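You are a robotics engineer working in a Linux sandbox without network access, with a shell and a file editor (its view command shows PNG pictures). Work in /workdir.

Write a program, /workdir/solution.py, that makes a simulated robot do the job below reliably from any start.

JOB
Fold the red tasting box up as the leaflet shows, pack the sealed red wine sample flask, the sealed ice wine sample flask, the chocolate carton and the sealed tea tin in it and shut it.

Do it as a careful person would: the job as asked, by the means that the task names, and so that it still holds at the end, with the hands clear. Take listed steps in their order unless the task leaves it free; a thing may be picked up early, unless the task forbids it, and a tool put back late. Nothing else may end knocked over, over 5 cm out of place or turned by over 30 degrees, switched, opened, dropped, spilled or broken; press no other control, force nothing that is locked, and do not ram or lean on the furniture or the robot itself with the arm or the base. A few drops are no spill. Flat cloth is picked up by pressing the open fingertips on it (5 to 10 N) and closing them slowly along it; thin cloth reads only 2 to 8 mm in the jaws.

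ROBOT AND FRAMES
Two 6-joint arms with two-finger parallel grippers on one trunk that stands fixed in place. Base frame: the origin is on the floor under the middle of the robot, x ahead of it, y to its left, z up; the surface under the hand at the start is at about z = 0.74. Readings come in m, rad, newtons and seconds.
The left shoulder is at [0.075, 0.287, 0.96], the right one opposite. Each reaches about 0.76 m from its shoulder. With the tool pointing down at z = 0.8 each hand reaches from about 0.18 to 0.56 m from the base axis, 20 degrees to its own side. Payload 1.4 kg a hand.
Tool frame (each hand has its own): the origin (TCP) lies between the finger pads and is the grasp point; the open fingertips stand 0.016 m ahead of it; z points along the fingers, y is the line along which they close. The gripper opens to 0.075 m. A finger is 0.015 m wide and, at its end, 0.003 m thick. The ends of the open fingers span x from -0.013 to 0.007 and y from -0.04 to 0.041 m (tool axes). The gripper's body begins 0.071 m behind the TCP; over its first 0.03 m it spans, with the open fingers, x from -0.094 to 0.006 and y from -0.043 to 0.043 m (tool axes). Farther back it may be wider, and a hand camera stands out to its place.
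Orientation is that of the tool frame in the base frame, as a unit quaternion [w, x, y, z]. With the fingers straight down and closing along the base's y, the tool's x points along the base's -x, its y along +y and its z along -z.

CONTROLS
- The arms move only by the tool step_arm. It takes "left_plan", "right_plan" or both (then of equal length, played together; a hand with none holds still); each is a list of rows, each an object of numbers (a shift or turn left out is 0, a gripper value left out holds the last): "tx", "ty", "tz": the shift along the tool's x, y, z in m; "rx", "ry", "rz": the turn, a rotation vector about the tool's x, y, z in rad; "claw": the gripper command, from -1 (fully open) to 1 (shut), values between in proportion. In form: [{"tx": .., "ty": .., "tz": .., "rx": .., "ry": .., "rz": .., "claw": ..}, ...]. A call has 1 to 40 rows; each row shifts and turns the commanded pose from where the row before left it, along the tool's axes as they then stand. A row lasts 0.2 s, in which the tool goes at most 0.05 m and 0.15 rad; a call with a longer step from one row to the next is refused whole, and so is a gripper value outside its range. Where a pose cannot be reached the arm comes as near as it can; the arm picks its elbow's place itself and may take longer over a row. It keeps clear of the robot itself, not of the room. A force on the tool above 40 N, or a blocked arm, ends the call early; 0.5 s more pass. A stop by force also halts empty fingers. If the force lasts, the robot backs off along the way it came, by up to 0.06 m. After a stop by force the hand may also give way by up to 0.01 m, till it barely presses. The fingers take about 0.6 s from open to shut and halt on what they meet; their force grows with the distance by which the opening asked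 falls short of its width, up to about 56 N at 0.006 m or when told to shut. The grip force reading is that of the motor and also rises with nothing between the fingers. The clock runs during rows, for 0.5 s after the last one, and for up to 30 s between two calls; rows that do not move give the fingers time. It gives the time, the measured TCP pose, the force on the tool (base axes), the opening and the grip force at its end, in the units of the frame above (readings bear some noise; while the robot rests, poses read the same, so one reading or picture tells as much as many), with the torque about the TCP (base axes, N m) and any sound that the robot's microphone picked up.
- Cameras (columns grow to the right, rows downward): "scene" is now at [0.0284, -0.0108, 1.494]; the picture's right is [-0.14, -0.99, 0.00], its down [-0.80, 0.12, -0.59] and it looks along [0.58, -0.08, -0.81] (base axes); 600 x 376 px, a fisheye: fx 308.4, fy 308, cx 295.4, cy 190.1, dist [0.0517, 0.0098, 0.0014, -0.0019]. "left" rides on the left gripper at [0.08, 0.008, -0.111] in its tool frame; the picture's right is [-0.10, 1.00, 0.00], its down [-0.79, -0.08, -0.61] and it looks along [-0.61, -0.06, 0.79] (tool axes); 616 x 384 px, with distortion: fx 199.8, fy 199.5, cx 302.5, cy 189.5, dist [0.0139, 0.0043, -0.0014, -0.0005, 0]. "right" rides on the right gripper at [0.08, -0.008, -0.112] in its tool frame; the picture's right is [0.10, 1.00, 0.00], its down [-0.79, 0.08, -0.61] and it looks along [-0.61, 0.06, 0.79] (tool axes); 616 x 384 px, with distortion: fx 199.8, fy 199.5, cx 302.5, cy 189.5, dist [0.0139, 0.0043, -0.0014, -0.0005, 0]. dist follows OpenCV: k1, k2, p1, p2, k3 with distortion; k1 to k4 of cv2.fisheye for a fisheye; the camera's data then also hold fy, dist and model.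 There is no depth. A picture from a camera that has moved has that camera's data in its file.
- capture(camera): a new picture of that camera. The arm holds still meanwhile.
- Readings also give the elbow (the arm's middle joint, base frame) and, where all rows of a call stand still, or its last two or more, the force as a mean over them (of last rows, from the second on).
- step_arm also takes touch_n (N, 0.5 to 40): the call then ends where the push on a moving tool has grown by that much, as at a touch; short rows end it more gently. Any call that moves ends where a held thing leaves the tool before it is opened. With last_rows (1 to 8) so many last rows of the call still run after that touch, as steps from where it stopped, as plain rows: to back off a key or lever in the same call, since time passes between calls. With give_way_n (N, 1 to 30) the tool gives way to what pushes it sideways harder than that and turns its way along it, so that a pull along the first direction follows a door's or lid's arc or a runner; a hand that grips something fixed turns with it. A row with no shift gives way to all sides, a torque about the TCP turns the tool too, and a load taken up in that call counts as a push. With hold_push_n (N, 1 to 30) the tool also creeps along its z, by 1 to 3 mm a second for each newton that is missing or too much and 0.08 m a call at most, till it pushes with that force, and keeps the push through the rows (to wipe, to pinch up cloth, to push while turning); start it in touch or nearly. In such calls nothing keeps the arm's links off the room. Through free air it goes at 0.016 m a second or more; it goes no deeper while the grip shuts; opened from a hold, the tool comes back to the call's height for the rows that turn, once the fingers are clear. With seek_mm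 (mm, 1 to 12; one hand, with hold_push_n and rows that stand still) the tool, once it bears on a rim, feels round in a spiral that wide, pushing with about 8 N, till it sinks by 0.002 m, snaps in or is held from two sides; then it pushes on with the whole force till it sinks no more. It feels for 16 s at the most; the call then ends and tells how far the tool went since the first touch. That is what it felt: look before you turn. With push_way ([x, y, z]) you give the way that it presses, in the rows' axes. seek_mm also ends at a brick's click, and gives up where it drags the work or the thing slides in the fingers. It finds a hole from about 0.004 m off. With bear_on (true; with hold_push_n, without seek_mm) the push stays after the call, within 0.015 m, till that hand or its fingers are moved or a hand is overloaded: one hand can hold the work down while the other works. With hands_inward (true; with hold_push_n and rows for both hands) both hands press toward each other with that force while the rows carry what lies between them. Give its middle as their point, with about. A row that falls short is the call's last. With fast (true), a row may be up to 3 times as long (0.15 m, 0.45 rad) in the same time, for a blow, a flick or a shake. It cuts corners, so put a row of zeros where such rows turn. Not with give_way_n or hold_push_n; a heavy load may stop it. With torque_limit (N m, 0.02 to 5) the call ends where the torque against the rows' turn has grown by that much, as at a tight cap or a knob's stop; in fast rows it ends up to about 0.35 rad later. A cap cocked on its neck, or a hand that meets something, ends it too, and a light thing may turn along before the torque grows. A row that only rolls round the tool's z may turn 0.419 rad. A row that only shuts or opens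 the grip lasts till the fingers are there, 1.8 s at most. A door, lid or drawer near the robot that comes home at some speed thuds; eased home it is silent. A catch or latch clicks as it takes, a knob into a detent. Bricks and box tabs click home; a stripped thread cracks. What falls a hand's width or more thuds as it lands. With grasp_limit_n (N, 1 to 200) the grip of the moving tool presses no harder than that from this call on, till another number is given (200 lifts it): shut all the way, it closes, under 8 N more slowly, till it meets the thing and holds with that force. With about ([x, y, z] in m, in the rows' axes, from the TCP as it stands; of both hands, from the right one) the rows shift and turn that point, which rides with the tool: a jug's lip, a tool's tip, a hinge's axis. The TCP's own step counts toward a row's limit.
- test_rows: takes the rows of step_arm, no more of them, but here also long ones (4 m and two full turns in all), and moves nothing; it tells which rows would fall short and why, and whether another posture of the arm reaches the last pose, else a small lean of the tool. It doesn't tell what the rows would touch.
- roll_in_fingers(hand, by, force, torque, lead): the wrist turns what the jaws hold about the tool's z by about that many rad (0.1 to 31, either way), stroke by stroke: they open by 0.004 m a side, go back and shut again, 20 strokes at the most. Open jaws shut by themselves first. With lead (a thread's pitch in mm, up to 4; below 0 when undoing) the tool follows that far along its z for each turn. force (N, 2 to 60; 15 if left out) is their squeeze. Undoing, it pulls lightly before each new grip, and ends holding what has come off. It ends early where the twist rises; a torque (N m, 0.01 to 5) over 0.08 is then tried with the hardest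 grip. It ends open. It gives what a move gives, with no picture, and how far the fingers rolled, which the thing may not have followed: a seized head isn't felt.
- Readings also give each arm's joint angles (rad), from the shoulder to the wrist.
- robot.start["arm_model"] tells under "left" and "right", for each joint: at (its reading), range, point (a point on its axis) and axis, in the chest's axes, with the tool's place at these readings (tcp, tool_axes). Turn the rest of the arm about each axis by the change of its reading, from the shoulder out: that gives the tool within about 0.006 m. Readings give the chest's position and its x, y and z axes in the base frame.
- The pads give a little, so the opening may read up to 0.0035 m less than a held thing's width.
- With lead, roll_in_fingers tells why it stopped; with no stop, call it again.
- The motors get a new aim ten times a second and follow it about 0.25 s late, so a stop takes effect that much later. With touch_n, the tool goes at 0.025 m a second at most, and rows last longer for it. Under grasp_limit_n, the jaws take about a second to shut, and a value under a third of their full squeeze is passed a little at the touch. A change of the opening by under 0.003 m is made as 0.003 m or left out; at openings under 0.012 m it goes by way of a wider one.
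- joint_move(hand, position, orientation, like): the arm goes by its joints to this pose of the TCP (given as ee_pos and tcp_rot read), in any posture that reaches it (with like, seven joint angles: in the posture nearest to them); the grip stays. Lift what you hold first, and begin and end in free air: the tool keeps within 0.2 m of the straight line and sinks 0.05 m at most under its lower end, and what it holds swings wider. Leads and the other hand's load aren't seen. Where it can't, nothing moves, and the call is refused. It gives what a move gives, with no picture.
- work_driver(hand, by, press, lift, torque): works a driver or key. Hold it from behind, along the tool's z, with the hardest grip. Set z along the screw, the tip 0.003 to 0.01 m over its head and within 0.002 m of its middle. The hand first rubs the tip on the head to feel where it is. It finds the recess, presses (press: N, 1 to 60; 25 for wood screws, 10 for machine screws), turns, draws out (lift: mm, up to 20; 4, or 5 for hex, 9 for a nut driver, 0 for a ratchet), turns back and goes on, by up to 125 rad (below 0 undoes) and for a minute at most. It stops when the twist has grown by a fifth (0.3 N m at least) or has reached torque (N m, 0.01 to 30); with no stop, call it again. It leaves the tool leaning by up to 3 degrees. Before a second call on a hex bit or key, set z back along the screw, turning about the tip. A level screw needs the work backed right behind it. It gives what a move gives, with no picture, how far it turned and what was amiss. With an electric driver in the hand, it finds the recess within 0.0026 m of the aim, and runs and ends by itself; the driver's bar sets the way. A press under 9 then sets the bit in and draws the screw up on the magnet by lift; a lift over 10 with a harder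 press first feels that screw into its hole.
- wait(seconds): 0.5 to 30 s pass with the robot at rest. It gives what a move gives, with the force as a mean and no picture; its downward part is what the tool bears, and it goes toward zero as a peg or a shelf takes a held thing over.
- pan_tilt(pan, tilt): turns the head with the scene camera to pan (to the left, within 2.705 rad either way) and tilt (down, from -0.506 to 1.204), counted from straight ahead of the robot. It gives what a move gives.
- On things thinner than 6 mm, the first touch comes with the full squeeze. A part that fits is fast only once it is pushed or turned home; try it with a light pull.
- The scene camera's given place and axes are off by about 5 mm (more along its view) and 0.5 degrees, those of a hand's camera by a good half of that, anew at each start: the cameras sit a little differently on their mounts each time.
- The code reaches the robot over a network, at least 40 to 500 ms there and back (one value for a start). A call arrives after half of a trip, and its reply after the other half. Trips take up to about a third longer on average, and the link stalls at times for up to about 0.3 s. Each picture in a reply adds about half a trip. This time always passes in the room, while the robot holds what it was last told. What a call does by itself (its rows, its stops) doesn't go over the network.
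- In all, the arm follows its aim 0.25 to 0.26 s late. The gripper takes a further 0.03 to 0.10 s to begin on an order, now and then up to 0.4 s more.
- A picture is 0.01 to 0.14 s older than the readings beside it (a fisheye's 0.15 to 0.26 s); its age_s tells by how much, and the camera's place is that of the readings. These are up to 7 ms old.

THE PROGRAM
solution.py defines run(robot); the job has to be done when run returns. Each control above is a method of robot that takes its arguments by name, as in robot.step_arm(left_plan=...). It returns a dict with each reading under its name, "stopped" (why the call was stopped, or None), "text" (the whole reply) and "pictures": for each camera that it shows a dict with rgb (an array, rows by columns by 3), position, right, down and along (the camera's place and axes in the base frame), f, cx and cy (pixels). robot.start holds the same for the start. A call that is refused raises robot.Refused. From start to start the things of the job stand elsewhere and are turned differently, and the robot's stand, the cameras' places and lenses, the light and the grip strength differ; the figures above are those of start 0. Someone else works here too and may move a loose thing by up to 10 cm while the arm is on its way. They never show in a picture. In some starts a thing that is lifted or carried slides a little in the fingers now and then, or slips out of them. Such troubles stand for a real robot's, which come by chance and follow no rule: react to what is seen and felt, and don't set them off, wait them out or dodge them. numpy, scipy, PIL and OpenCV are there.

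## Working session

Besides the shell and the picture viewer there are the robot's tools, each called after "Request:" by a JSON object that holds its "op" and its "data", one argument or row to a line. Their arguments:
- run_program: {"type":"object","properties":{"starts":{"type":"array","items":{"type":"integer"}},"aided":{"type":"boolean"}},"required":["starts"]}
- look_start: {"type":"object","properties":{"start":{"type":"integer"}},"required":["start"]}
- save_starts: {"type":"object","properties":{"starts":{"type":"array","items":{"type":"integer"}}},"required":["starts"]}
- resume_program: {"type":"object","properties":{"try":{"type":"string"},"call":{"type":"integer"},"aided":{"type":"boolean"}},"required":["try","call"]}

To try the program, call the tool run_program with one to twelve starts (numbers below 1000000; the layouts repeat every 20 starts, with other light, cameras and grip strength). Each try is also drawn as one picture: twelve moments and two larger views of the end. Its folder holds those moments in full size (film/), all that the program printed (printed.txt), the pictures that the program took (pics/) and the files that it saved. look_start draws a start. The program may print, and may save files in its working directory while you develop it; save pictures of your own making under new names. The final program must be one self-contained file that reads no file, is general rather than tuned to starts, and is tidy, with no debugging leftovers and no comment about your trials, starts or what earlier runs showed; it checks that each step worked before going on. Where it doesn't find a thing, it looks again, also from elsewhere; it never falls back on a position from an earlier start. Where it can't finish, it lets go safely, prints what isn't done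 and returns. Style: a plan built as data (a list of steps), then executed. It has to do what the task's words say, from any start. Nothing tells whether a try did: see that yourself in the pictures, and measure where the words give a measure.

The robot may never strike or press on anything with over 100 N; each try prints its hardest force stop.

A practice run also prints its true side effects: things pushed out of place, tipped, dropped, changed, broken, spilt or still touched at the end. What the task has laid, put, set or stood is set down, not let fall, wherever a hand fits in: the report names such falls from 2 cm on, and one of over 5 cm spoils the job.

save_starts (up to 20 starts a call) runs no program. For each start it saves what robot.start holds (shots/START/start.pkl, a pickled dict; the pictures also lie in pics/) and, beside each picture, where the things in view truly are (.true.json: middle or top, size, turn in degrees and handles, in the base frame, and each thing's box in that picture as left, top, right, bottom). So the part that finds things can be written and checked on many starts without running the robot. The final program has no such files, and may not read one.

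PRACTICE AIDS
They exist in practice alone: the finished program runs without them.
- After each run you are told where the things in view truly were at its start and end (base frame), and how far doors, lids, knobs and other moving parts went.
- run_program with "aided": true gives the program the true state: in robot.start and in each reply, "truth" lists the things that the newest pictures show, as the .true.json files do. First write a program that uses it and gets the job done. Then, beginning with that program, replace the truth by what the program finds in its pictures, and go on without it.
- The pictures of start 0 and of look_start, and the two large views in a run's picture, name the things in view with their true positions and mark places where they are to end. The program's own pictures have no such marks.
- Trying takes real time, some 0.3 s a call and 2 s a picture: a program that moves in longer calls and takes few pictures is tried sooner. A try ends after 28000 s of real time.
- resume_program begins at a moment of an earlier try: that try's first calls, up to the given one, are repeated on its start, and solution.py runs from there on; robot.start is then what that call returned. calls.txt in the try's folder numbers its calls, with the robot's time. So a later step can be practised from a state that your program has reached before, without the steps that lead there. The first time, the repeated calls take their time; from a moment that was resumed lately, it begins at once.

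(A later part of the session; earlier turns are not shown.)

```bash
cd /workdir; cat src/e_rig.py src/f_steps.py
```

```text
# ---------------------------------------------------------------- moving

# Where the fingertips are to be in the base frame, the grip's width (None: as it is), and the force and torque
# with which they are to press there.
Aim = namedtuple('Aim', 'tip R width wrench')
NO_PUSH = np.zeros(6)


def blend(a, b, part):
    return Aim(a.tip + (b.tip - a.tip) * part, a.R @ matrix(rotvec(a.R.T @ b.R) * part),
               a.width + (b.width - a.width) * part, a.wrench + (b.wrench - a.wrench) * part)


class Rig:
    """The robot, with what is known of its errors and of the box."""

    def __init__(self, robot):
        self.robot, self.reply = robot, robot.start
        self.arms = {h: Arm(robot.start['arm_model'][h], np.array(robot.start['chest position'])) for h in HANDS}
        self.belief = Belief(self.arms)
        self.bias = {h: np.zeros(6) for h in HANDS}
        self.command = {h: self.read(h) for h in HANDS}
        self.aim = {h: Aim(*self.tool(h), self.width(h), NO_PUSH) for h in HANDS}
        self.spots, self.course, self.clicks = {}, [], 0

    def call(self, control, **arguments):
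        reply = getattr(self.robot, control)(**arguments)
        if 'left_ee_pos' in reply:
            self.reply = reply
        self.clicks += (reply.get('heard') or '').count('click')
        return reply

    def read(self, hand):
        w, x, y, z = self.reply[hand + '_tcp_rot']
        R = Rotation.from_quat([x, y, z, w]).as_matrix()
        return 1000 * np.array(self.reply[hand + '_ee_pos']) + TIP * R[:, 2], R

    def q(self, hand):
        return self.arms[hand].solve(*self.read(hand), np.array(self.reply[hand + '_joint angles'])[JOINTS])[0]

    def width(self, hand):
        return 1000 * self.reply[hand + '_gripper_width']

    def tool(self, hand):
        return self.belief.tool(hand, self.q(hand))

    def at(self, hand, point=(0, 0, 0)):
        """Where a point of the tool, given from the tip, truly is in the box frame."""
        tip, R = self.tool(hand)
        return self.belief.in_box(tip + R @ point)

    def pose(self, place, R, width=None, point=(0, 0, 0), force=(0, 0, 0)):
        """The Aim that puts a point of the tool at a place and presses there, all given in the box frame."""
        origin, axes = self.belief.box
        lever, force = axes @ R @ point, axes @ force
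        return Aim(origin + axes @ place - lever, axes @ R, width, np.r_[force, np.cross(lever, force)])

    def route(self, paths, step, swing):
        """Cut the hands' paths into rows. Gives each hand's aims and commands, row by row."""
        aims, q = dict(self.aim), {h: self.q(h) for h in HANDS}
        balls = {h: self.belief.balls(h, q[h], aims[h].width) for h in HANDS}
        least_gap = min(3, clearance(*balls.values()) - 3)
        rows = {h: [] for h in paths}
        for k in range(max(map(len, paths.values()))):
            goals = {h: path[min(k, len(path) - 1)] for h, path in paths.items()}
            goals = {h: g._replace(width=aims[h].width) if g.width is None else g for h, g in goals.items()}
            count = int(np.ceil(max(max(norm(g.tip - aims[h].tip) / step, norm(rotvec(aims[h].R.T @ g.R)) / swing,
                                        norm((g.wrench - aims[h].wrench)[:3]) / 2.5, 1) for h, g in goals.items())))
            for i in range(count):
                for h, goal in goals.items():
                    aim, arm = blend(aims[h], goal, (i + 1) / count), self.arms[h]
                    q[h], miss = self.belief.joints(h, aim.tip, aim.R, q[h])
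                    command = q[h] + self.bias[h] + arm.jacobian(q[h])[2].T @ aim.wrench / STIFFNESS
                    balls[h] = self.belief.balls(h, q[h], aim.width)
                    if miss > 1 or arm.room(command) < 0.012 or shelf_clearance(balls[h]) < 3:
                        raise OutOfReach(f'the {h} hand cannot reach {self.belief.in_box(aim.tip).round()}')
                    rows[h].append((aim, arm.pose(command)[:2]))
                if clearance(*balls.values()) < least_gap:
                    raise OutOfReach('the hands would meet')
            aims.update(goals)
        return rows

    def go(self, paths, step=30, swing=0.11, **options):
        """Take each hand through its list of aims, both in step, by at most step (mm) and swing (rad) a row."""
        rows = self.route(paths, step, swing)
        while any(rows.values()):
            plans, command = {h + '_plan': [] for h in rows}, dict(self.command)
            for h in rows:
                for aim, (tip, R) in rows[h][:40]:
                    last_tip, last_R = command[h]
                    shift = (tip - last_tip - TIP * (R - last_R)[:, 2]) @ last_R / 1000
                    values = [*shift, *rotvec(last_R.T @ R), np.clip(1 - 2 * aim.width / OPEN, -1, 1)]
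                    plans[h + '_plan'].append(dict(zip(('tx', 'ty', 'tz', 'rx', 'ry', 'rz', 'claw'), map(float, values))))
                    command[h] = tip, R
            reply = self.call('step_arm', **plans, **options)
            self.command = command
            for h in rows:
                self.aim[h], rows[h] = rows[h][:40][-1][0], rows[h][40:]
            if reply['stopped'] or 'out of reach' in reply['text']:
                for h in HANDS if reply['stopped'] else rows:
                    self.command[h], self.aim[h] = self.read(h), Aim(*self.tool(h), self.aim[h].width, NO_PUSH)
                raise Failed(f"a move was cut short ({reply['stopped'] or 'out of reach'})")

    def settle(self, *hands, within=1.5, tries=2):
        """Work off what sag and friction leave between free hands and their aims."""
        for _ in range(tries):
            off = [h for h in hands if norm(self.tool(h)[0] - self.aim[h].tip) > within]
            if not off:
                return
            for h in off:
                q = self.q(h)
                wanted = self.belief.joints(h, self.aim[h].tip, self.aim[h].R, q)[0]
                self.bias[h] = np.clip(self.bias[h] + 0.8 * (wanted - q), -0.04, 0.04)
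            self.go({h: [self.aim[h]] for h in off})

    def wait(self, seconds):
        self.call('wait', seconds=seconds)

    def shoot(self, camera):
        picture = self.call('capture', camera=camera)['pictures'][camera]
        return Shot(camera, picture, {h: self.q(h) for h in HANDS}, {h: self.width(h) for h in HANDS})

    def learn(self, shot, radius=8):
        """Update the belief by a shot; the aims follow, so that the hands stay where they are."""
        q = {h: self.belief.joints(h, aim.tip, aim.R, self.q(h))[0] for h, aim in self.aim.items()}
        counts = self.belief.update(shot, radius)
        self.aim = {h: Aim(*self.belief.tool(h, q[h]), aim.width, aim.wrench) for h, aim in self.aim.items()}
        return counts

    def look(self, camera, radius=8):
        return self.learn(self.shoot(camera), radius)

    def check(self, hand, shift=3):
        """Take a fresh look at the box, which may have slid, with this hand's camera or else another."""
        self.belief.loosen(shift)
        if not any(self.look(camera, 10) for camera in (hand, OTHER[hand], 'scene')):
            raise Failed('the box is not where it was')

    def holds(self, hand):
        return self.width(hand) - self.aim[hand].width > 30

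    def posture(self, hand, aim):
        """The joint readings for an aim, the arm's balls there, and how freely it gets there (below 0: not at all)."""
        q, miss = self.belief.joints(hand, aim.tip, aim.R, self.arms[hand].posture(aim.tip, aim.R))
        balls = self.belief.balls(hand, q, aim.width or 0)
        return q, balls, -miss if miss > 1 else min(300 * (self.arms[hand].room(q) - 0.05), 2 * shelf_clearance(balls) - 8)

    def lifted(self, hand, aim, height):
        """An aim without its push and at least this high over the table, leaning if only that gets it there."""
        aim = aim._replace(tip=vec(*aim.tip[:2], max(aim.tip[2], TABLE + height)), wrench=NO_PUSH)
        axis = np.cross(aim.tip - self.arms[hand].points[0], UP)
        leaning = (aim._replace(R=turn(axis / norm(axis), lean) @ aim.R) for lean in range(0, 31, 5))
        return next((a for a in leaning if self.posture(hand, a)[2] > 0), aim)

    def card_gap(self, hand, aim):
        """The gap between the card and a hand there, with the sample that it may hold."""
        load = [np.r_[aim.tip + turn(UP, angle) @ U * 35, 9] for angle in range(0, 360, 45) if self.holds(hand)]
        return card_clearance(self.belief.angles, self.belief.in_box([*self.posture(hand, aim)[1], *load]))

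    def over(self, hand, goal, height, start=None):
        """A path up to this height, or as much higher as the card needs, across as the joints take it, and down."""
        for level in range(height, 251, 30):
            ends = [self.lifted(hand, aim, level) for aim in (start or self.aim[hand], goal)]
            a, b = (self.posture(hand, aim)[0] for aim in ends)
            across = [self.lifted(hand, Aim(*self.belief.tool(hand, a + (b - a) * k / 9), goal.width, NO_PUSH), level - 10)
                      for k in range(1, 9)]
            if all(self.card_gap(hand, aim) > 14 for aim in across):
                break
        return [ends[0], across[2], across[5], ends[1], goal]

    def travel(self, goals, height=85):
        """Take the hands over the work to their goals: together, one after the other, or by way of their rests."""
        paths = {h: self.over(h, goal, height) for h, goal in goals.items()}
        choices = [paths] + [{h: path if h == first else path[:1] * 3 + path for h, path in paths.items()} for first in goals]
        away = {h: self.over(h, rest(h), height) for h in goals}
        back = {h: self.over(h, goal, height, rest(h))[1:] for h, goal in goals.items()}
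        for last in goals:
            choices.append({h: away[h] + away[h][-1:] * 3 + back[h] if h == last else path[:1] * 4 + path
                            for h, path in paths.items()})
        for choice in choices:
            try:
                return self.go(choice, step=40, swing=0.135)
            except OutOfReach as error:
                reason = error
        raise reason


def rest(hand):
    """Where a hand waits, out of the other one's way and out of the head camera's view of the box."""
    return Aim(vec(300, 430 * SIGN[hand], 930), down(-30 * SIGN[hand], -10), None, NO_PUSH)


# ---------------------------------------------------------------- getting ready

# Poses of the left hand (ahead of the box, to its side, height, yaw, pitch, roll) from which it looks at the blank.
LOOKOUTS = [(20, 170, 130, -45, -15, 0), (-30, 130, 70, 20, -25, 0), (90, 130, 60, -10, -5, -25),
            (30, 170, 60, -10, -15, 15), (20, 110, 60, -60, -35, 0), (-40, 140, 60, -90, -5, 20),
            (20, 140, 60, -100, -10, -12), (40, 140, 70, -135, -10, 15), (0, 150, 90, -60, -15, 0)]


def park(rig, *hands, height=130):
    rig.travel({h: rest(h) for h in hands or HANDS}, height)


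def calibrate(rig):
    """Find the blank, and learn from its outline where the hands truly are."""
    park(rig)
    rig.call('pan_tilt', pan=0, tilt=1.05)
    rig.wait(0.5)
    belief, shot = rig.belief, rig.shoot('scene')
    belief.assume(belief.PLACE, (400, 0, 0), 10)
    belief.search(shot, 240, range(-180, 180, 3))
    if not belief.update(shot, 8):
        raise Failed('the flat box is not to be seen')
    origin = np.clip(belief.box[0], (350, -70, TABLE), (400, 70, TABLE))
    fits = dict.fromkeys(HANDS, 0)
    for *place, yaw, pitch, roll in LOOKOUTS:
        try:
            rig.go({h: [Aim(origin + mirrored(h, place), mirrored(h, down(yaw, pitch, roll)), 0, NO_PUSH)] * 3
                    for h in HANDS}, swing=0.13)
        except OutOfReach:
            continue
        for h in HANDS:
            fits[h] += bool(rig.look(h, 28))
    if min(fits.values()) < 5:
        raise Failed("the hands' cameras do not make out the flat box")
    belief.table, belief.leaflet = survey_table(belief, shot)


def sight(rig, name, shot, near, span, lift=0):
    """Look for a sample in a shot. If it is there, note the x and y of its body and the way its cap points."""
    item = ITEMS[name]
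    spot, score = find_item(rig.belief, shot, item, near, span, lift)
    rig.say('sight', name[:4], shot.camera, rig.belief.in_box(spot)[:2].round(), spot[2], round(score, 2), round(cap_evidence(rig.belief, shot, item, spot, lift), 2) if item.flask else '')  # dev
    rig.spots.pop(name, None)
    if score > 0.4:
        rig.spots[name] = spot + 180 * UP * (item.flask and cap_evidence(rig.belief, shot, item, spot, lift) < 0)
    return name in rig.spots


def middle(item, spot):
    """The middle of a sample, cap included, on the table."""
    return vec(*spot[:2], TABLE) + turn(UP, spot[2]) @ U * item.flask * CAP / 2


def footprint(item, spot):
    """Points round a sample, cap included, on the table."""
    half = vec(item.length + item.flask * CAP, item.width, 0) / 2 - item.corner * (U + V)
    rays = np.array([turn(UP, angle) @ U for angle in range(10, 360, 20)])
    return middle(item, spot) + (np.sign(rays) * half + item.corner * rays) @ turn(UP, spot[2]).T


def survey(rig):
    """Take the hands out of the way and find the box again with the head camera. Gives the shot."""
    park(rig)
    shot = rig.shoot('scene')
    rig.belief.loosen(5)
    if not rig.learn(shot):
        rig.belief.search(shot, 140, range(-45, 46, 3))
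        if not rig.learn(shot):
            raise Failed('the box does not look as it should')
    return shot


def locate(rig, name, shot):
    """Find a sample in a shot of the head camera, or else with its hand's camera from a few places over the table."""
    hand, origin = ITEMS[name].hand, rig.belief.box[0]
    if sight(rig, name, shot, (430, origin[1] + 200 * SIGN[hand]), 330):
        return
    for x, y in ((320, 0), (300, 240), (480, 240), (480, 0), (380, 400)):
        above = vec(x, origin[1] + y * SIGN[hand], TABLE)
        rig.travel({hand: rig.lifted(hand, Aim(above, down(), OPEN, NO_PUSH), 150)})
        if sight(rig, name, rig.shoot(hand), above - 40 * U, 150):
            return
    raise Failed(f'the {name} is nowhere to be seen')


def measure(rig, *creases):
    """Look with all cameras, and find the angles of these creases whatever they were thought to be."""
    belief, shots = rig.belief, [rig.shoot(camera) for camera in ('scene', *HANDS)]
    belief.loosen(4)
    if not any([rig.learn(shot, 10) for shot in shots]):
        raise Failed('the box does not look as it should')
    for crease in creases:
        best = max(range(0, 111, 5), key=lambda angle: belief.evidence(shots, {crease: angle}))
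        rig.say('measure', crease, round(belief.angles[crease]), best, belief.evidence(shots, {crease: best}) - belief.evidence(shots, {}))  # dev
        if abs(best - belief.angles[crease]) > 5 and belief.evidence(shots, {crease: best}) > belief.evidence(shots, {}) + 8:
            belief.expect(crease, best, 3)
            for shot in shots:
                rig.learn(shot, 5)


# ---------------------------------------------------------------- making room

# Where the box is best folded (x, y, yaw), and what it and the fingers then take up of the table, in the box frame.
BENCH = vec(375, 0, 0)
ELBOW_ROOM = bounds(np.array([(u, s * v) for u, v in ((-190, 165), (-20, 185), (50, 185), (220, 158), (292, 105))
                              for s in (1, -1)]))


def relative(place, points):
    """Points of the base frame in the frame of a box at this place."""
    return (points - vec(*place[:2], TABLE)) @ turn(UP, place[2])


def sweep_gaps(course, points):
    """The gaps between some points and the flat blank, all along a course."""
    places = np.vstack([np.linspace(a, b, 6) for a, b in zip(course, course[1:])])
    return np.array([min(beyond(name, relative(place, points)).min() for name in PANELS) for place in places])


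def choose_bench(rig):
    """Choose where to fold the box and by what course to slide it there, clear of the leaflet and the flasks."""
    belief, shot = rig.belief, survey(rig)
    for name in ITEMS:
        locate(rig, name, shot)
    flasks = np.vstack([footprint(item, rig.spots[name]) for name, item in ITEMS.items() if item.flask])

    def leaflet_gap(place):
        return away_from(belief.leaflet, RIM[::3] @ turn(UP, place[2]).T + place).min()

    def cost(place):
        crowding = max(0, 12 - leaflet_gap(place)) + max(0, -away_from(ELBOW_ROOM, relative(place, flasks)).min())
        return norm((place - BENCH) / [25, 70, 7]) ** 2 + crowding

    start = belief.x[Belief.PLACE].copy()
    bench = min(BENCH + np.mgrid[-40:21:5, -120:41:5, -9:10:3].reshape(3, -1).T, key=cost)

    def course(detour):
        return [start, (start + bench) / 2 + detour, bench]

    def ease(detour):
        return (np.minimum(sweep_gaps(course(detour), flasks), 6).sum() + 5 * min(leaflet_gap(course(detour)[1]), 10)
                - norm(detour) / 10)

    rig.course = course(max(np.mgrid[-30:31:15, -60:1:15, 0:1].reshape(3, -1).T, key=ease))
    rig.say('course', *np.round(rig.course), 'cost', round(cost(bench), 1), 'gaps', sweep_gaps(rig.course, flasks).round()[[0, 2, 5, 8, 11]], round(leaflet_gap(bench)))  # dev


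def room_beside(rig, points):
    """How far points lie from where the blank will slide and be folded."""
    return min(sweep_gaps(rig.course, points).min() - 10, away_from(ELBOW_ROOM, relative(rig.course[-1], points)).min())


def is_at(rig, place):
    return (np.abs(rig.belief.x[Belief.PLACE] - place) < [9, 7, 3]).all()


def slide(rig, course, touch, push):
    """Slide the box through some places with two fingertips, the left one touching it here and pushing so."""
    touch, push, start = vec(*touch), vec(*push), rig.belief.x[Belief.PLACE].copy()
    free = touch - 12 * push / norm(push)

    def hands(way, place, point, force=(0, 0, 0)):
        R = turn(UP, place[2])
        return {h: Aim(vec(*place[:2], TABLE) + R @ mirrored(h, point), mirrored(h, down(*way)), 0,
                       np.r_[R @ mirrored(h, force), 0, 0, 0]) for h in HANDS}

    def room(way):
        postures = [[rig.posture(*pair) for pair in hands(way, place, free).items()] for place in (start, *course)]
        return min(min(left[2], right[2], clearance(left[1], right[1]), 20) for left, right in postures)

    way = max(((yaw, pitch, 3) for yaw in (0, -20, -40) for pitch in (-10, 0, 10, -20)), key=room)
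    rig.travel(hands(way, start, free + 20 * UP))
    rig.check('left')
    rig.settle(*HANDS, within=2.5, tries=1)
    start, end = rig.belief.x[Belief.PLACE].copy(), course[-1]
    stages = [(start, free), (start, touch), *((place, touch, push) for place in (start, start, *course, end)),
              (end, touch), (end, free), (end, vec(*free[:2], 80))]
    rig.go({h: [hands(way, *stage)[h] for stage in stages] for h in HANDS}, step=10)
    rig.belief.assume(Belief.PLACE, end, 1)
    rig.check('left', 8)
    rig.look('right')
    rig.tell('slid')  # dev


def slide_blank(rig):
    under_way = not is_at(rig, rig.course[0])
    slide(rig, rig.course[1 + under_way:], (0, 85, CARD), (0, 0, -6))


def slide_tray(rig):
    """Bring the tray to where both hands reach its lid. That pushes its sides out, which makes room for the wings."""
    slide(rig, [vec(340, 0, 0)], (-20, 103, 40), (0, 3, 0))
```

```bash
cd /workdir; cat src/g_fold.py src/h_lid.py
```

```text
# ---------------------------------------------------------------- folding

class Hold:
    """A fingertip that keeps the box down, at that one of some places and in that posture in which it has
    most room beside the other hand's work."""

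    def __init__(self, rig, hand, places, work):
        self.rig, self.hand = rig, hand
        busy = np.vstack([rig.posture(OTHER[hand], aim)[1] for aim in work])

        def room(choice):
            _, balls, free = rig.posture(hand, rig.pose(*choice, 0))
            upper = rig.belief.in_box(balls[balls[:, 2] > TABLE + 25])
            return min(free, clearance(balls, busy), 3 * card_clearance(rig.belief.angles, upper) - 10)

        choices = [(vec(*place, 2), mirrored(hand, turn(U, roll) @ down(yaw, pitch)))
                   for place in places for yaw in (20, -15, -50, -90, -125) for pitch in (0, -20, -35) for roll in (0, -25)]
        self.place, self.R = max(choices, key=room)
        rig.say('hold', self.place, self.R[:, 0], self.R[:, 2], round(room((self.place, self.R))))  # dev
        self.spot = rig.pose(self.place, self.R, 0)
        self.above = rig.pose(self.place + 10 * UP, self.R, 0)

    def take(self, force):
        self.spot = self.rig.pose(self.place, self.R, 0)
        self.rig.go({self.hand: [self.press(0), self.press(force)]}, step=8)

    def press(self, force, against=(0, 0, 0)):
        return self.spot._replace(wrench=np.r_[self.rig.belief.box[1] @ against - force * UP, 0, 0, 0])


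class Flap:
    """A flap that lies on the table, as worked on with the flat back of one hand's shut fingers."""

    def __init__(self, rig, hand, creases, hinge, length, R):
        self.rig, self.hand, self.creases, self.hinge, self.length, self.R = rig, hand, creases, vec(*hinge, 0), length, R
        self.out = PANELS[creases[0]].out
        self.touch = -2 * np.sign(R[:, 1] @ self.out) * V + 6 * np.clip(-10 * R[2, 0], -1, 1) * U

    @property
    def angle(self):
        return sum(self.rig.belief.angles[crease] for crease in self.creases)

    def expect(self, angle, spread):
        for crease in self.creases:
            self.rig.belief.expect(crease, angle / len(self.creases), spread / len(self.creases))

    def ray(self, angle):
        return self.out * cos(angle) + UP * sin(angle)

    def pose(self, place, lean, force=(0, 0, 0), width=0):
        """The leading fingertip at a place given from the crease. The hand leans over the flap (below 0: away from
        it) by as nearly this angle as the arm can."""
        touch = self.touch + np.sign(self.touch[1]) * width / 2 * V
        for change in sorted(range(-12, 60, 3), key=abs):
            R = turn(np.cross(self.out, UP), lean + change) @ self.R
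            aim = self.rig.pose(self.hinge + place, R, width, touch, force)
            if self.rig.posture(self.hand, aim)[2] > 0:
                return aim
        raise OutOfReach(f'the {self.hand} hand cannot reach the {self.creases[-1]}')


def take_position(rig, flap, hold):
    """Hold the box down with one hand, bring the other beside the flap's edge and look."""
    beside = flap.pose(flap.out * (flap.length + 10) + 10 * UP, 15)
    rig.travel({flap.hand: beside, hold.hand: hold.above})
    rig.settle(*HANDS, within=2.5, tries=1)
    hold.take(12)
    rig.check(flap.hand)


def prise(rig, flap, hold, push=12):
    """Get a flap's edge off the table: press on it toward the crease and take it up by friction."""
    out, length = flap.out, flap.length
    for _ in range(5):
        if flap.angle > 9:
            return
        rig.go({flap.hand: [flap.pose(out * (length + 7) + 3 * UP, 15), flap.pose(out * (length + 5), 15, -2 * UP),
                            flap.pose(out * length, 15, -3 * out - 2 * UP), flap.pose(out * length, 15, -push * out - 2 * UP)],
                hold.hand: [hold.press(14)] * 3 + [hold.press(14, 0.7 * push * out)]}, step=5)
        arc = [(0, 1), (3, 1), (7, 1), (12, 1), (19, 1), (28, 0.95), (38, 0.9), (48, 0.8), (58, 0.6)]
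        rig.go({flap.hand: [flap.pose(length * flap.ray(a), 15 + 0.15 * a,
                                      min(2.5, 1 + 0.3 * a) * flap.ray(a + 90) - push * part * flap.ray(a)) for a, part in arc],
                hold.hand: [hold.press(14, 0.7 * push * part * cos(a) * out) for a, part in arc]}, step=20)
        rig.go({flap.hand: [flap.pose((length + 9) * flap.ray(42), 15), flap.pose(out * (length + 10) + 14 * UP, 15)],
                hold.hand: [hold.press(10)]})
        flap.expect(16, 12)
        rig.belief.loosen(2)
        rig.look(flap.hand, 12)
        rig.look(hold.hand, 8)
        rig.tell('prise')  # dev
    raise Failed(f'the {flap.creases[-1]} does not come off the table')


def overfold(rig, flap, hold, to, seconds):
    """Go under a raised flap, bend it this far over and keep it there while the crease sets."""
    length, start = flap.length, flap.angle

    def under(angle, push):
        lean = np.interp(angle, [10, 50], [-10, -30])
        place = length * flap.ray(angle) - 13 * flap.ray(max(angle, 85 + lean))
        return flap.pose(vec(*place[:2], max(place[2], 0) + 1), lean, push * flap.ray(min(angle + 90, max(angle + 90, 150))))

    first = under(start, 0)
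    path = [first._replace(tip=first.tip + rig.belief.box[1] @ flap.out * 9)]
    path += [under(a, np.interp(a, [start, start + 25], [1, 2.5])) for a in np.linspace(start, to, 10)]
    rig.go({flap.hand: path + [under(to, 4)], hold.hand: [hold.press(10)]}, step=13)
    rig.wait(seconds)
    rig.go({flap.hand: [flap.pose((length - 10) * flap.ray(a), -30) for a in (to - 25, 100, 60)]}, step=20)
    flap.expect(0.6 * to, 8)


def raise_side(rig, hand):
    s = SIGN[hand]
    flap = Flap(rig, hand, [hand + ' side'], (0, 106 * s), 51, down())
    hold = Hold(rig, OTHER[hand], [(10, -38 * s), (10, -20 * s)], [flap.pose(35 * flap.ray(70), 25), flap.pose(38 * flap.ray(145), -30)])
    take_position(rig, flap, hold)
    prise(rig, flap, hold)
    overfold(rig, flap, hold, 143, 6)
    measure(rig, hand + ' side')
    rig.tell('side')  # dev


def fold_ear(rig, hand, end):
    """Pinch an ear and turn it in as far as the wrist goes. Its side is kept short of upright, or the ear would jam."""
    s, e, side, ear = SIGN[hand], {'front': -1, 'back': 1}[end], hand + ' side', f'{hand} {end} ear'
    start = rig.belief.angles[ear]

    def grip(way, angle, width=0, lift=0):
        R, shift = placed({side: min(rig.belief.angles[side], 84), ear: angle})[ear]
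        return rig.pose(R @ vec(e * 104, s * (132 + lift), 0) + shift, R @ turn(U, -90 * s) @ down(*way), width)

    def farthest(way):
        angle = start
        while angle < 150 and rig.posture(hand, grip(way, angle))[2] > 0:
            angle += 3
        return angle - 3

    way = max(((yaw, pitch) for pitch in (0, -8, 8, -16) for yaw in (0, 180)), key=farthest)
    most = farthest(way)
    rig.say(ear, way, most)  # dev
    stroke = [grip(way, a) for a in np.linspace(start, most, int((most - start) / 7) + 2)]
    hold = Hold(rig, OTHER[hand], [(190, -50 * s), (150, -85 * s), (-5, -55 * s)], stroke[::4])
    rig.travel({hand: grip(way, start, 24, 32), hold.hand: hold.above})
    hold.take(6)
    rig.check(hand)
    rig.go({hand: [grip(way, start, 24, 20), grip(way, start, 24)]}, step=15)
    rig.settle(hand, within=2.5, tries=1)
    rig.go({hand: [grip(way, a) for a in [start] * 2 + [*np.arange(start, most, 7), most]]}, swing=0.135)
    if most > 120:
        rig.wait(5)
    back = 0.6 * most - (0 if most > 120 else 8)
    rig.go({hand: [grip(way, a) for a in np.arange(most, back, -7)] + [grip(way, back, 20)] * 3 + [grip(way, back, 20, 36)]}, swing=0.135)
    rig.belief.expect(ear, back, 8)
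    measure(rig, ear)
    rig.tell(ear)  # dev


def pinching(direction, flip):
    """Tool axes, as on the flat blank, of fingers that pinch a panel and point this way along it."""
    along = vec(cos(direction), sin(direction), 0)
    return np.c_[np.cross(flip * UP, along), flip * UP, along]


def tip_tray(rig, wall, angle, grip_u, pitch, crease_x):
    """Take the tray by both sides and tip it onto a wall, so that the table folds that wall up."""
    hinge, out = PANELS[wall].hinge, PANELS[wall].out
    slide = crease_x - rig.belief.box[0][0] - hinge[0]

    def grip(hand, tilt, width=0, lift=0, push=0, base=0):
        s, side = SIGN[hand], hand + ' side'
        R, shift = placed({side: 96 if out[0] > 0 else min(rig.belief.angles[side], 88)})[side]
        tipped = turn(np.cross(UP, out), tilt)
        place = hinge + tipped @ (R @ vec(grip_u, s * (137 + lift), 0) + shift - hinge)
        return rig.pose(place + U * (base + (slide - base) * (1 - cos(tilt)) / (1 - cos(angle))), tipped @ R @ pinching(-s * (90 + pitch), -s),
                        width, force=-push * UP)

    def both(stages, **options):
        rig.go({h: [grip(h, *stage) for stage in stages] for h in HANDS}, **options)

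    rig.travel({h: grip(h, 0, 24, 35) for h in HANDS})
    rig.check('left')
    rig.look('right')
    both([(0, 24, 25), (0, 24)], step=15)
    rig.settle(*HANDS, within=2.5, tries=1)
    tilts = np.linspace(0, angle, 15)
    both([(0,)] * 3 + [(a, 0, 0, 2) for a in tilts], grasp_limit_n=12)
    rig.say([rig.reply[h + '_finger_force'] for h in HANDS])  # dev
    rig.wait(5)
    moved = (345 if out[0] > 0 else rig.course[-1][0]) - rig.belief.box[0][0]
    both([(a, 0, 0, 0, moved) for a in [*tilts[::-1], 0]] + [(0, 20, 0, 0, moved)] * 3)
    both([(0, 20, 40, 0, moved)], grasp_limit_n=200)
    rig.belief.x[Belief.PLACE] += rig.belief.box[1] @ U * moved
    rig.belief.expect(wall, 36, 6)
    measure(rig, wall)
    rig.tell(wall)  # dev


def roll_front(rig, hand):
    """Push the front wall up against a side that the other hand keeps upright, roll the inner wall over the ears
    with one finger while the other backs the front wall, and pinch the two together till the tabs are home."""
    s, v, other = SIGN[hand], 15 * SIGN[hand], OTHER[hand]
    R0 = mirrored(hand, down(-90, -15))
    ahead = np.sign(R0[0, 1]) * V

    def at(wall, roll, lean, width, push=0, off=2):
        R, shift = placed({'front wall': wall, 'wall top': roll / 2, 'inner wall': roll / 2})['inner wall']
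        edge = R @ vec(-171.5, v, -off) + shift
        aims = [rig.pose(edge + 15 * turn(V, max(wall + roll, 104 + angle)) @ U, turn(V, angle) @ R0, width,
                         ahead * width / 2, push * R[:, 2]) for angle in range(lean, lean + 31, 3)]
        return next((aim for aim in aims if rig.posture(hand, aim)[2] > 4), aims[0])

    def side(angle, width, lift=0, push=0):
        R, shift = placed({other + ' side': angle})[other + ' side']
        return rig.pose(R @ vec(12, -s * (135 + lift), 0) + shift, R @ pinching(s * 95, s), width, force=push * vec(0, s * 0.5, -1))

    wall, now = rig.belief.angles['front wall'], rig.belief.angles[other + ' side']
    stages = [(wall, 0, -5, 0, 0, 14), (wall, 0, -5, 0), (60, 8, -15, 0, 1), (80, 22, -20, 20, 1.5), (90, 35, -25, 44, 2), (92, 60, -25, 44, 3), (92, 90, -20, 44, 4),
              (91, 115, -10, 40, 4), (90, 140, 0, 32, 3)]
    rig.travel({hand: at(*stages[0]), other: side(now, 24, 35)}, 110)
    rig.go({other: [side(now, 24), side(now, 24), side(90, 0), side(90, 0), side(92, 0, 0, 6)]}, step=15)
    rig.belief.expect(other + ' side', 91, 2)
    rig.check(hand)

    def astride(z, width, lean=0, push=0):
        return rig.pose((-66, v, z), turn(V, lean) @ R0, width, -ahead * max(width, 6) / 2, -push * UP)

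    rig.go({hand: [at(*stage) for stage in stages]}, step=12)
    rig.go({hand: [astride(4, 26, 0, 10)]}, step=12)
    rig.go({hand: [astride(7, 24), astride(8, 14)]}, step=12)
    rig.go({hand: [astride(8, 0, -3), astride(8, 0, -8), astride(8, 0)]}, step=12)
    rig.wait(2)
    rig.go({hand: [rig.pose((-63, v, z), R0, 26) for z in (10, 10, 10, 75)], other: [side(90, 20)] * 3 + [side(90, 20, 40)]})
    for crease in ('front wall', 'wall top', 'inner wall', *(f'{h} {part}' for h in HANDS for part in ('side', 'front ear'))):
        rig.belief.expect(crease, 90, 1)
    rig.belief.loosen(4)
    rig.look(hand, 12)
    rig.look(other, 12)
    rig.tell('rolled')  # dev


def press_tabs(rig, hand):
    """Press on the rolled wall till its tabs click into the floor."""
    def press(z, force=0):
        return rig.pose((-62, 20 * SIGN[hand], z), turn(V, 8) @ mirrored(hand, down(-35)), 0, force=-force * UP)

    rig.travel({hand: press(64), OTHER[hand]: rest(OTHER[hand])})
    rig.check(hand)
    rig.go({hand: [press(60)]})
    rig.settle(hand)
    for force in (15, 21, 27):
        rig.go({hand: [press(53, force)]})
        if rig.clicks >= 2:
            break
    rig.go({hand: [press(53), press(85)]})


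def fold_lid_flap(rig, hand, flap):
    """Pinch a wing or the tuck, and turn it in as far as the wrist goes, with the lid where that is farthest."""
    s, other = SIGN[hand], OTHER[hand]
    spot, ways, lids = ((262, 60), (130, 140, 150, 165), [(45, 15), (45, 25)]) if flap == 'tuck' else \
        ((196, 126), (100, 108, 116, 124, 130), [(45, 42)])

    def grip(way, back, lid, angle, width=0, away=0, sink=0):
        places = placed({'back wall': back, 'lid': lid, flap: angle})
        R, shift = places[flap]
        return rig.pose(R @ mirrored(hand, (*spot, 0)) + shift - sink * sin(angle) * places['lid'][0][:, 2],
                        R @ pinching(-s * way, -s), width, away * UP)

    def reaches(*stage):
        return rig.posture(hand, grip(*stage))[2] > 0

    def lid():
        return rig.belief.angles['back wall'], rig.belief.angles['lid']

    def span(choice):
        way, bent = choice
        least = next((a for a in range(10, 41, 5) if reaches(way, *lid(), a, 36, 35, 35) and reaches(way, *lid(), a)), None)
        most = next((a for a in range(110 if flap == 'tuck' else 150, 80, -2) if reaches(way, *bent, a)), None)
        return (most, -least) if most and least else (0, 0)

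    way, bent = max(((way, bent) for way in ways for bent in lids), key=span)
    most, least = np.abs(span((way, bent)))
    if not most:
        raise OutOfReach(f'the {hand} hand cannot reach the {flap}')
    rig.say(flap, way, bent, most, least)  # dev
    press = [rig.pose((-25, -96 * s, z), mirrored(other, down(0, 0, -60)), 0, force=-f * UP) for z, f in ((64, 0), (51, 0), (51, 8))]
    rig.travel({hand: grip(way, *lid(), least, 36, 35, 35), other: press[0]}, 110)
    rig.go({other: press[1:]}, step=8)
    rig.check(hand)
    rig.settle(hand, within=2.5, tries=1)
    rig.go({hand: [grip(way, *lid(), least, 36, 0, 35)]}, step=15)
    start, rest = vec(*lid(), least), 0.58 * most
    stages = [start, start, *np.linspace(start, (*bent, 80), 6), *np.linspace((*bent, 80), (*bent, most), 8)[1:]]
    rig.go({hand: [grip(way, *stage) for stage in stages]}, step=15)
    rig.wait(8)
    rig.go({hand: [grip(way, *bent, a) for a in np.linspace(most, rest, 8)]}, step=15)
    free = (40, 20)
    if flap == 'tuck':
        far = next(a for a in range(66, 20, -3) if reaches(way, 50, a, 45))
        rig.say('far', far)  # dev
        rig.go({hand: [grip(way, *stage) for stage in np.linspace((*bent, rest), (50, far, 45), 5)]}, step=15)
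        rig.wait(3)
        free = (48, 0.55 * far)
    rig.go({hand: [grip(way, *free, rest)] + [grip(way, *free, rest, 24)] * 3 + [grip(way, *free, rest, 24, 45)]}, step=15)
    for crease, angle in zip(('back wall', 'lid', flap), (*free, rest)):
        rig.belief.expect(crease, angle, 6)
    measure(rig, flap)
    rig.tell(flap)  # dev


def shut_lid(rig, hand):
    """Straddle the lid's front crease, draw the lid over with the far finger, squeeze the tuck in with the near one,
    and lower it behind the front wall."""
    v, R0, other = 20 * SIGN[hand], mirrored(hand, down(-90, -20)), OTHER[hand]
    ahead, creases = np.sign(R0[0, 1]) * V, ('back wall', 'lid', 'tuck')

    def ray(angle):
        return vec(cos(angle), 0, sin(angle))

    def corner(back, lid):
        return vec(65, v, 1) + 52 * ray(back) + 121.2 * ray(back + lid)

    def behind(back, lid, lean, off=0, lift=0):
        place = corner(back, lid) - 27 * ray(max(back + lid, 90 - lean)) + (off + 1) * U + lift * UP
        return rig.pose(place, turn(V, lean) @ R0, OPEN, ahead * OPEN / 2)

    def squeeze(lid, tuck):
        far, near = corner(90, lid) - 27 * ray(90 + lid), corner(90, lid) + 27 * ray(90 + lid + tuck)
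        width = norm(far - near) + CARD
        return rig.pose(far + ray(lid), turn(V, -bearing(*(far - near)[::2])) @ R0, width, ahead * width / 2)

    def now():
        return [rig.belief.angles[crease] for crease in creases]

    def advance(path, *angles):
        rig.go({hand: path}, step=10)
        for crease, angle in zip(creases, angles):
            rig.belief.expect(crease, angle, 6)
        rig.belief.loosen(3)
        seen = [rig.look(h, 12) for h in (other, hand)]
        rig.tell('advance')  # dev
        if not any(seen) or sum(now()[:2]) < sum(angles[:2]) - 8:
            raise Failed('the lid is stuck')

    rig.travel({hand: behind(*now()[:2], -10, 18, 72),
                other: rig.pose((-10, -200 * SIGN[hand], 130), mirrored(other, down(-75, -35)), OPEN)}, 130)
    rig.check(hand)
    back, lid, tuck = now()
    rig.go({hand: [behind(back, lid, -10, 18)]}, step=20)
    rig.settle(hand, within=2.5, tries=1)
    advance([behind(*stage) for stage in ((back, lid, -10), (max(back, 70), max(lid, 30), -5), (90, max(lid, 40), 0),
                                          (90, 54, 0))], 90, 54, tuck)
    rig.go({hand: [behind(90, 54, -10)]})
    rig.settle(hand, within=2)
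    advance([squeeze(58, angle) for angle in np.linspace(tuck, 118, 6)], 90, 62, 112)
    advance([squeeze(66, 116), squeeze(73, 112)], 90, 75, 108)
    advance([behind(90, 76, 0), behind(90, 90, 5), behind(90, 90, 5)._replace(wrench=vec(0, 0, -2, 0, 0, 0))], 90, 90, 90)
    rig.wait(5)
    rig.go({hand: [behind(90, 90, 5, 0, 40)]}, step=10)
    survey(rig)
    rig.tell('shut')  # dev
```

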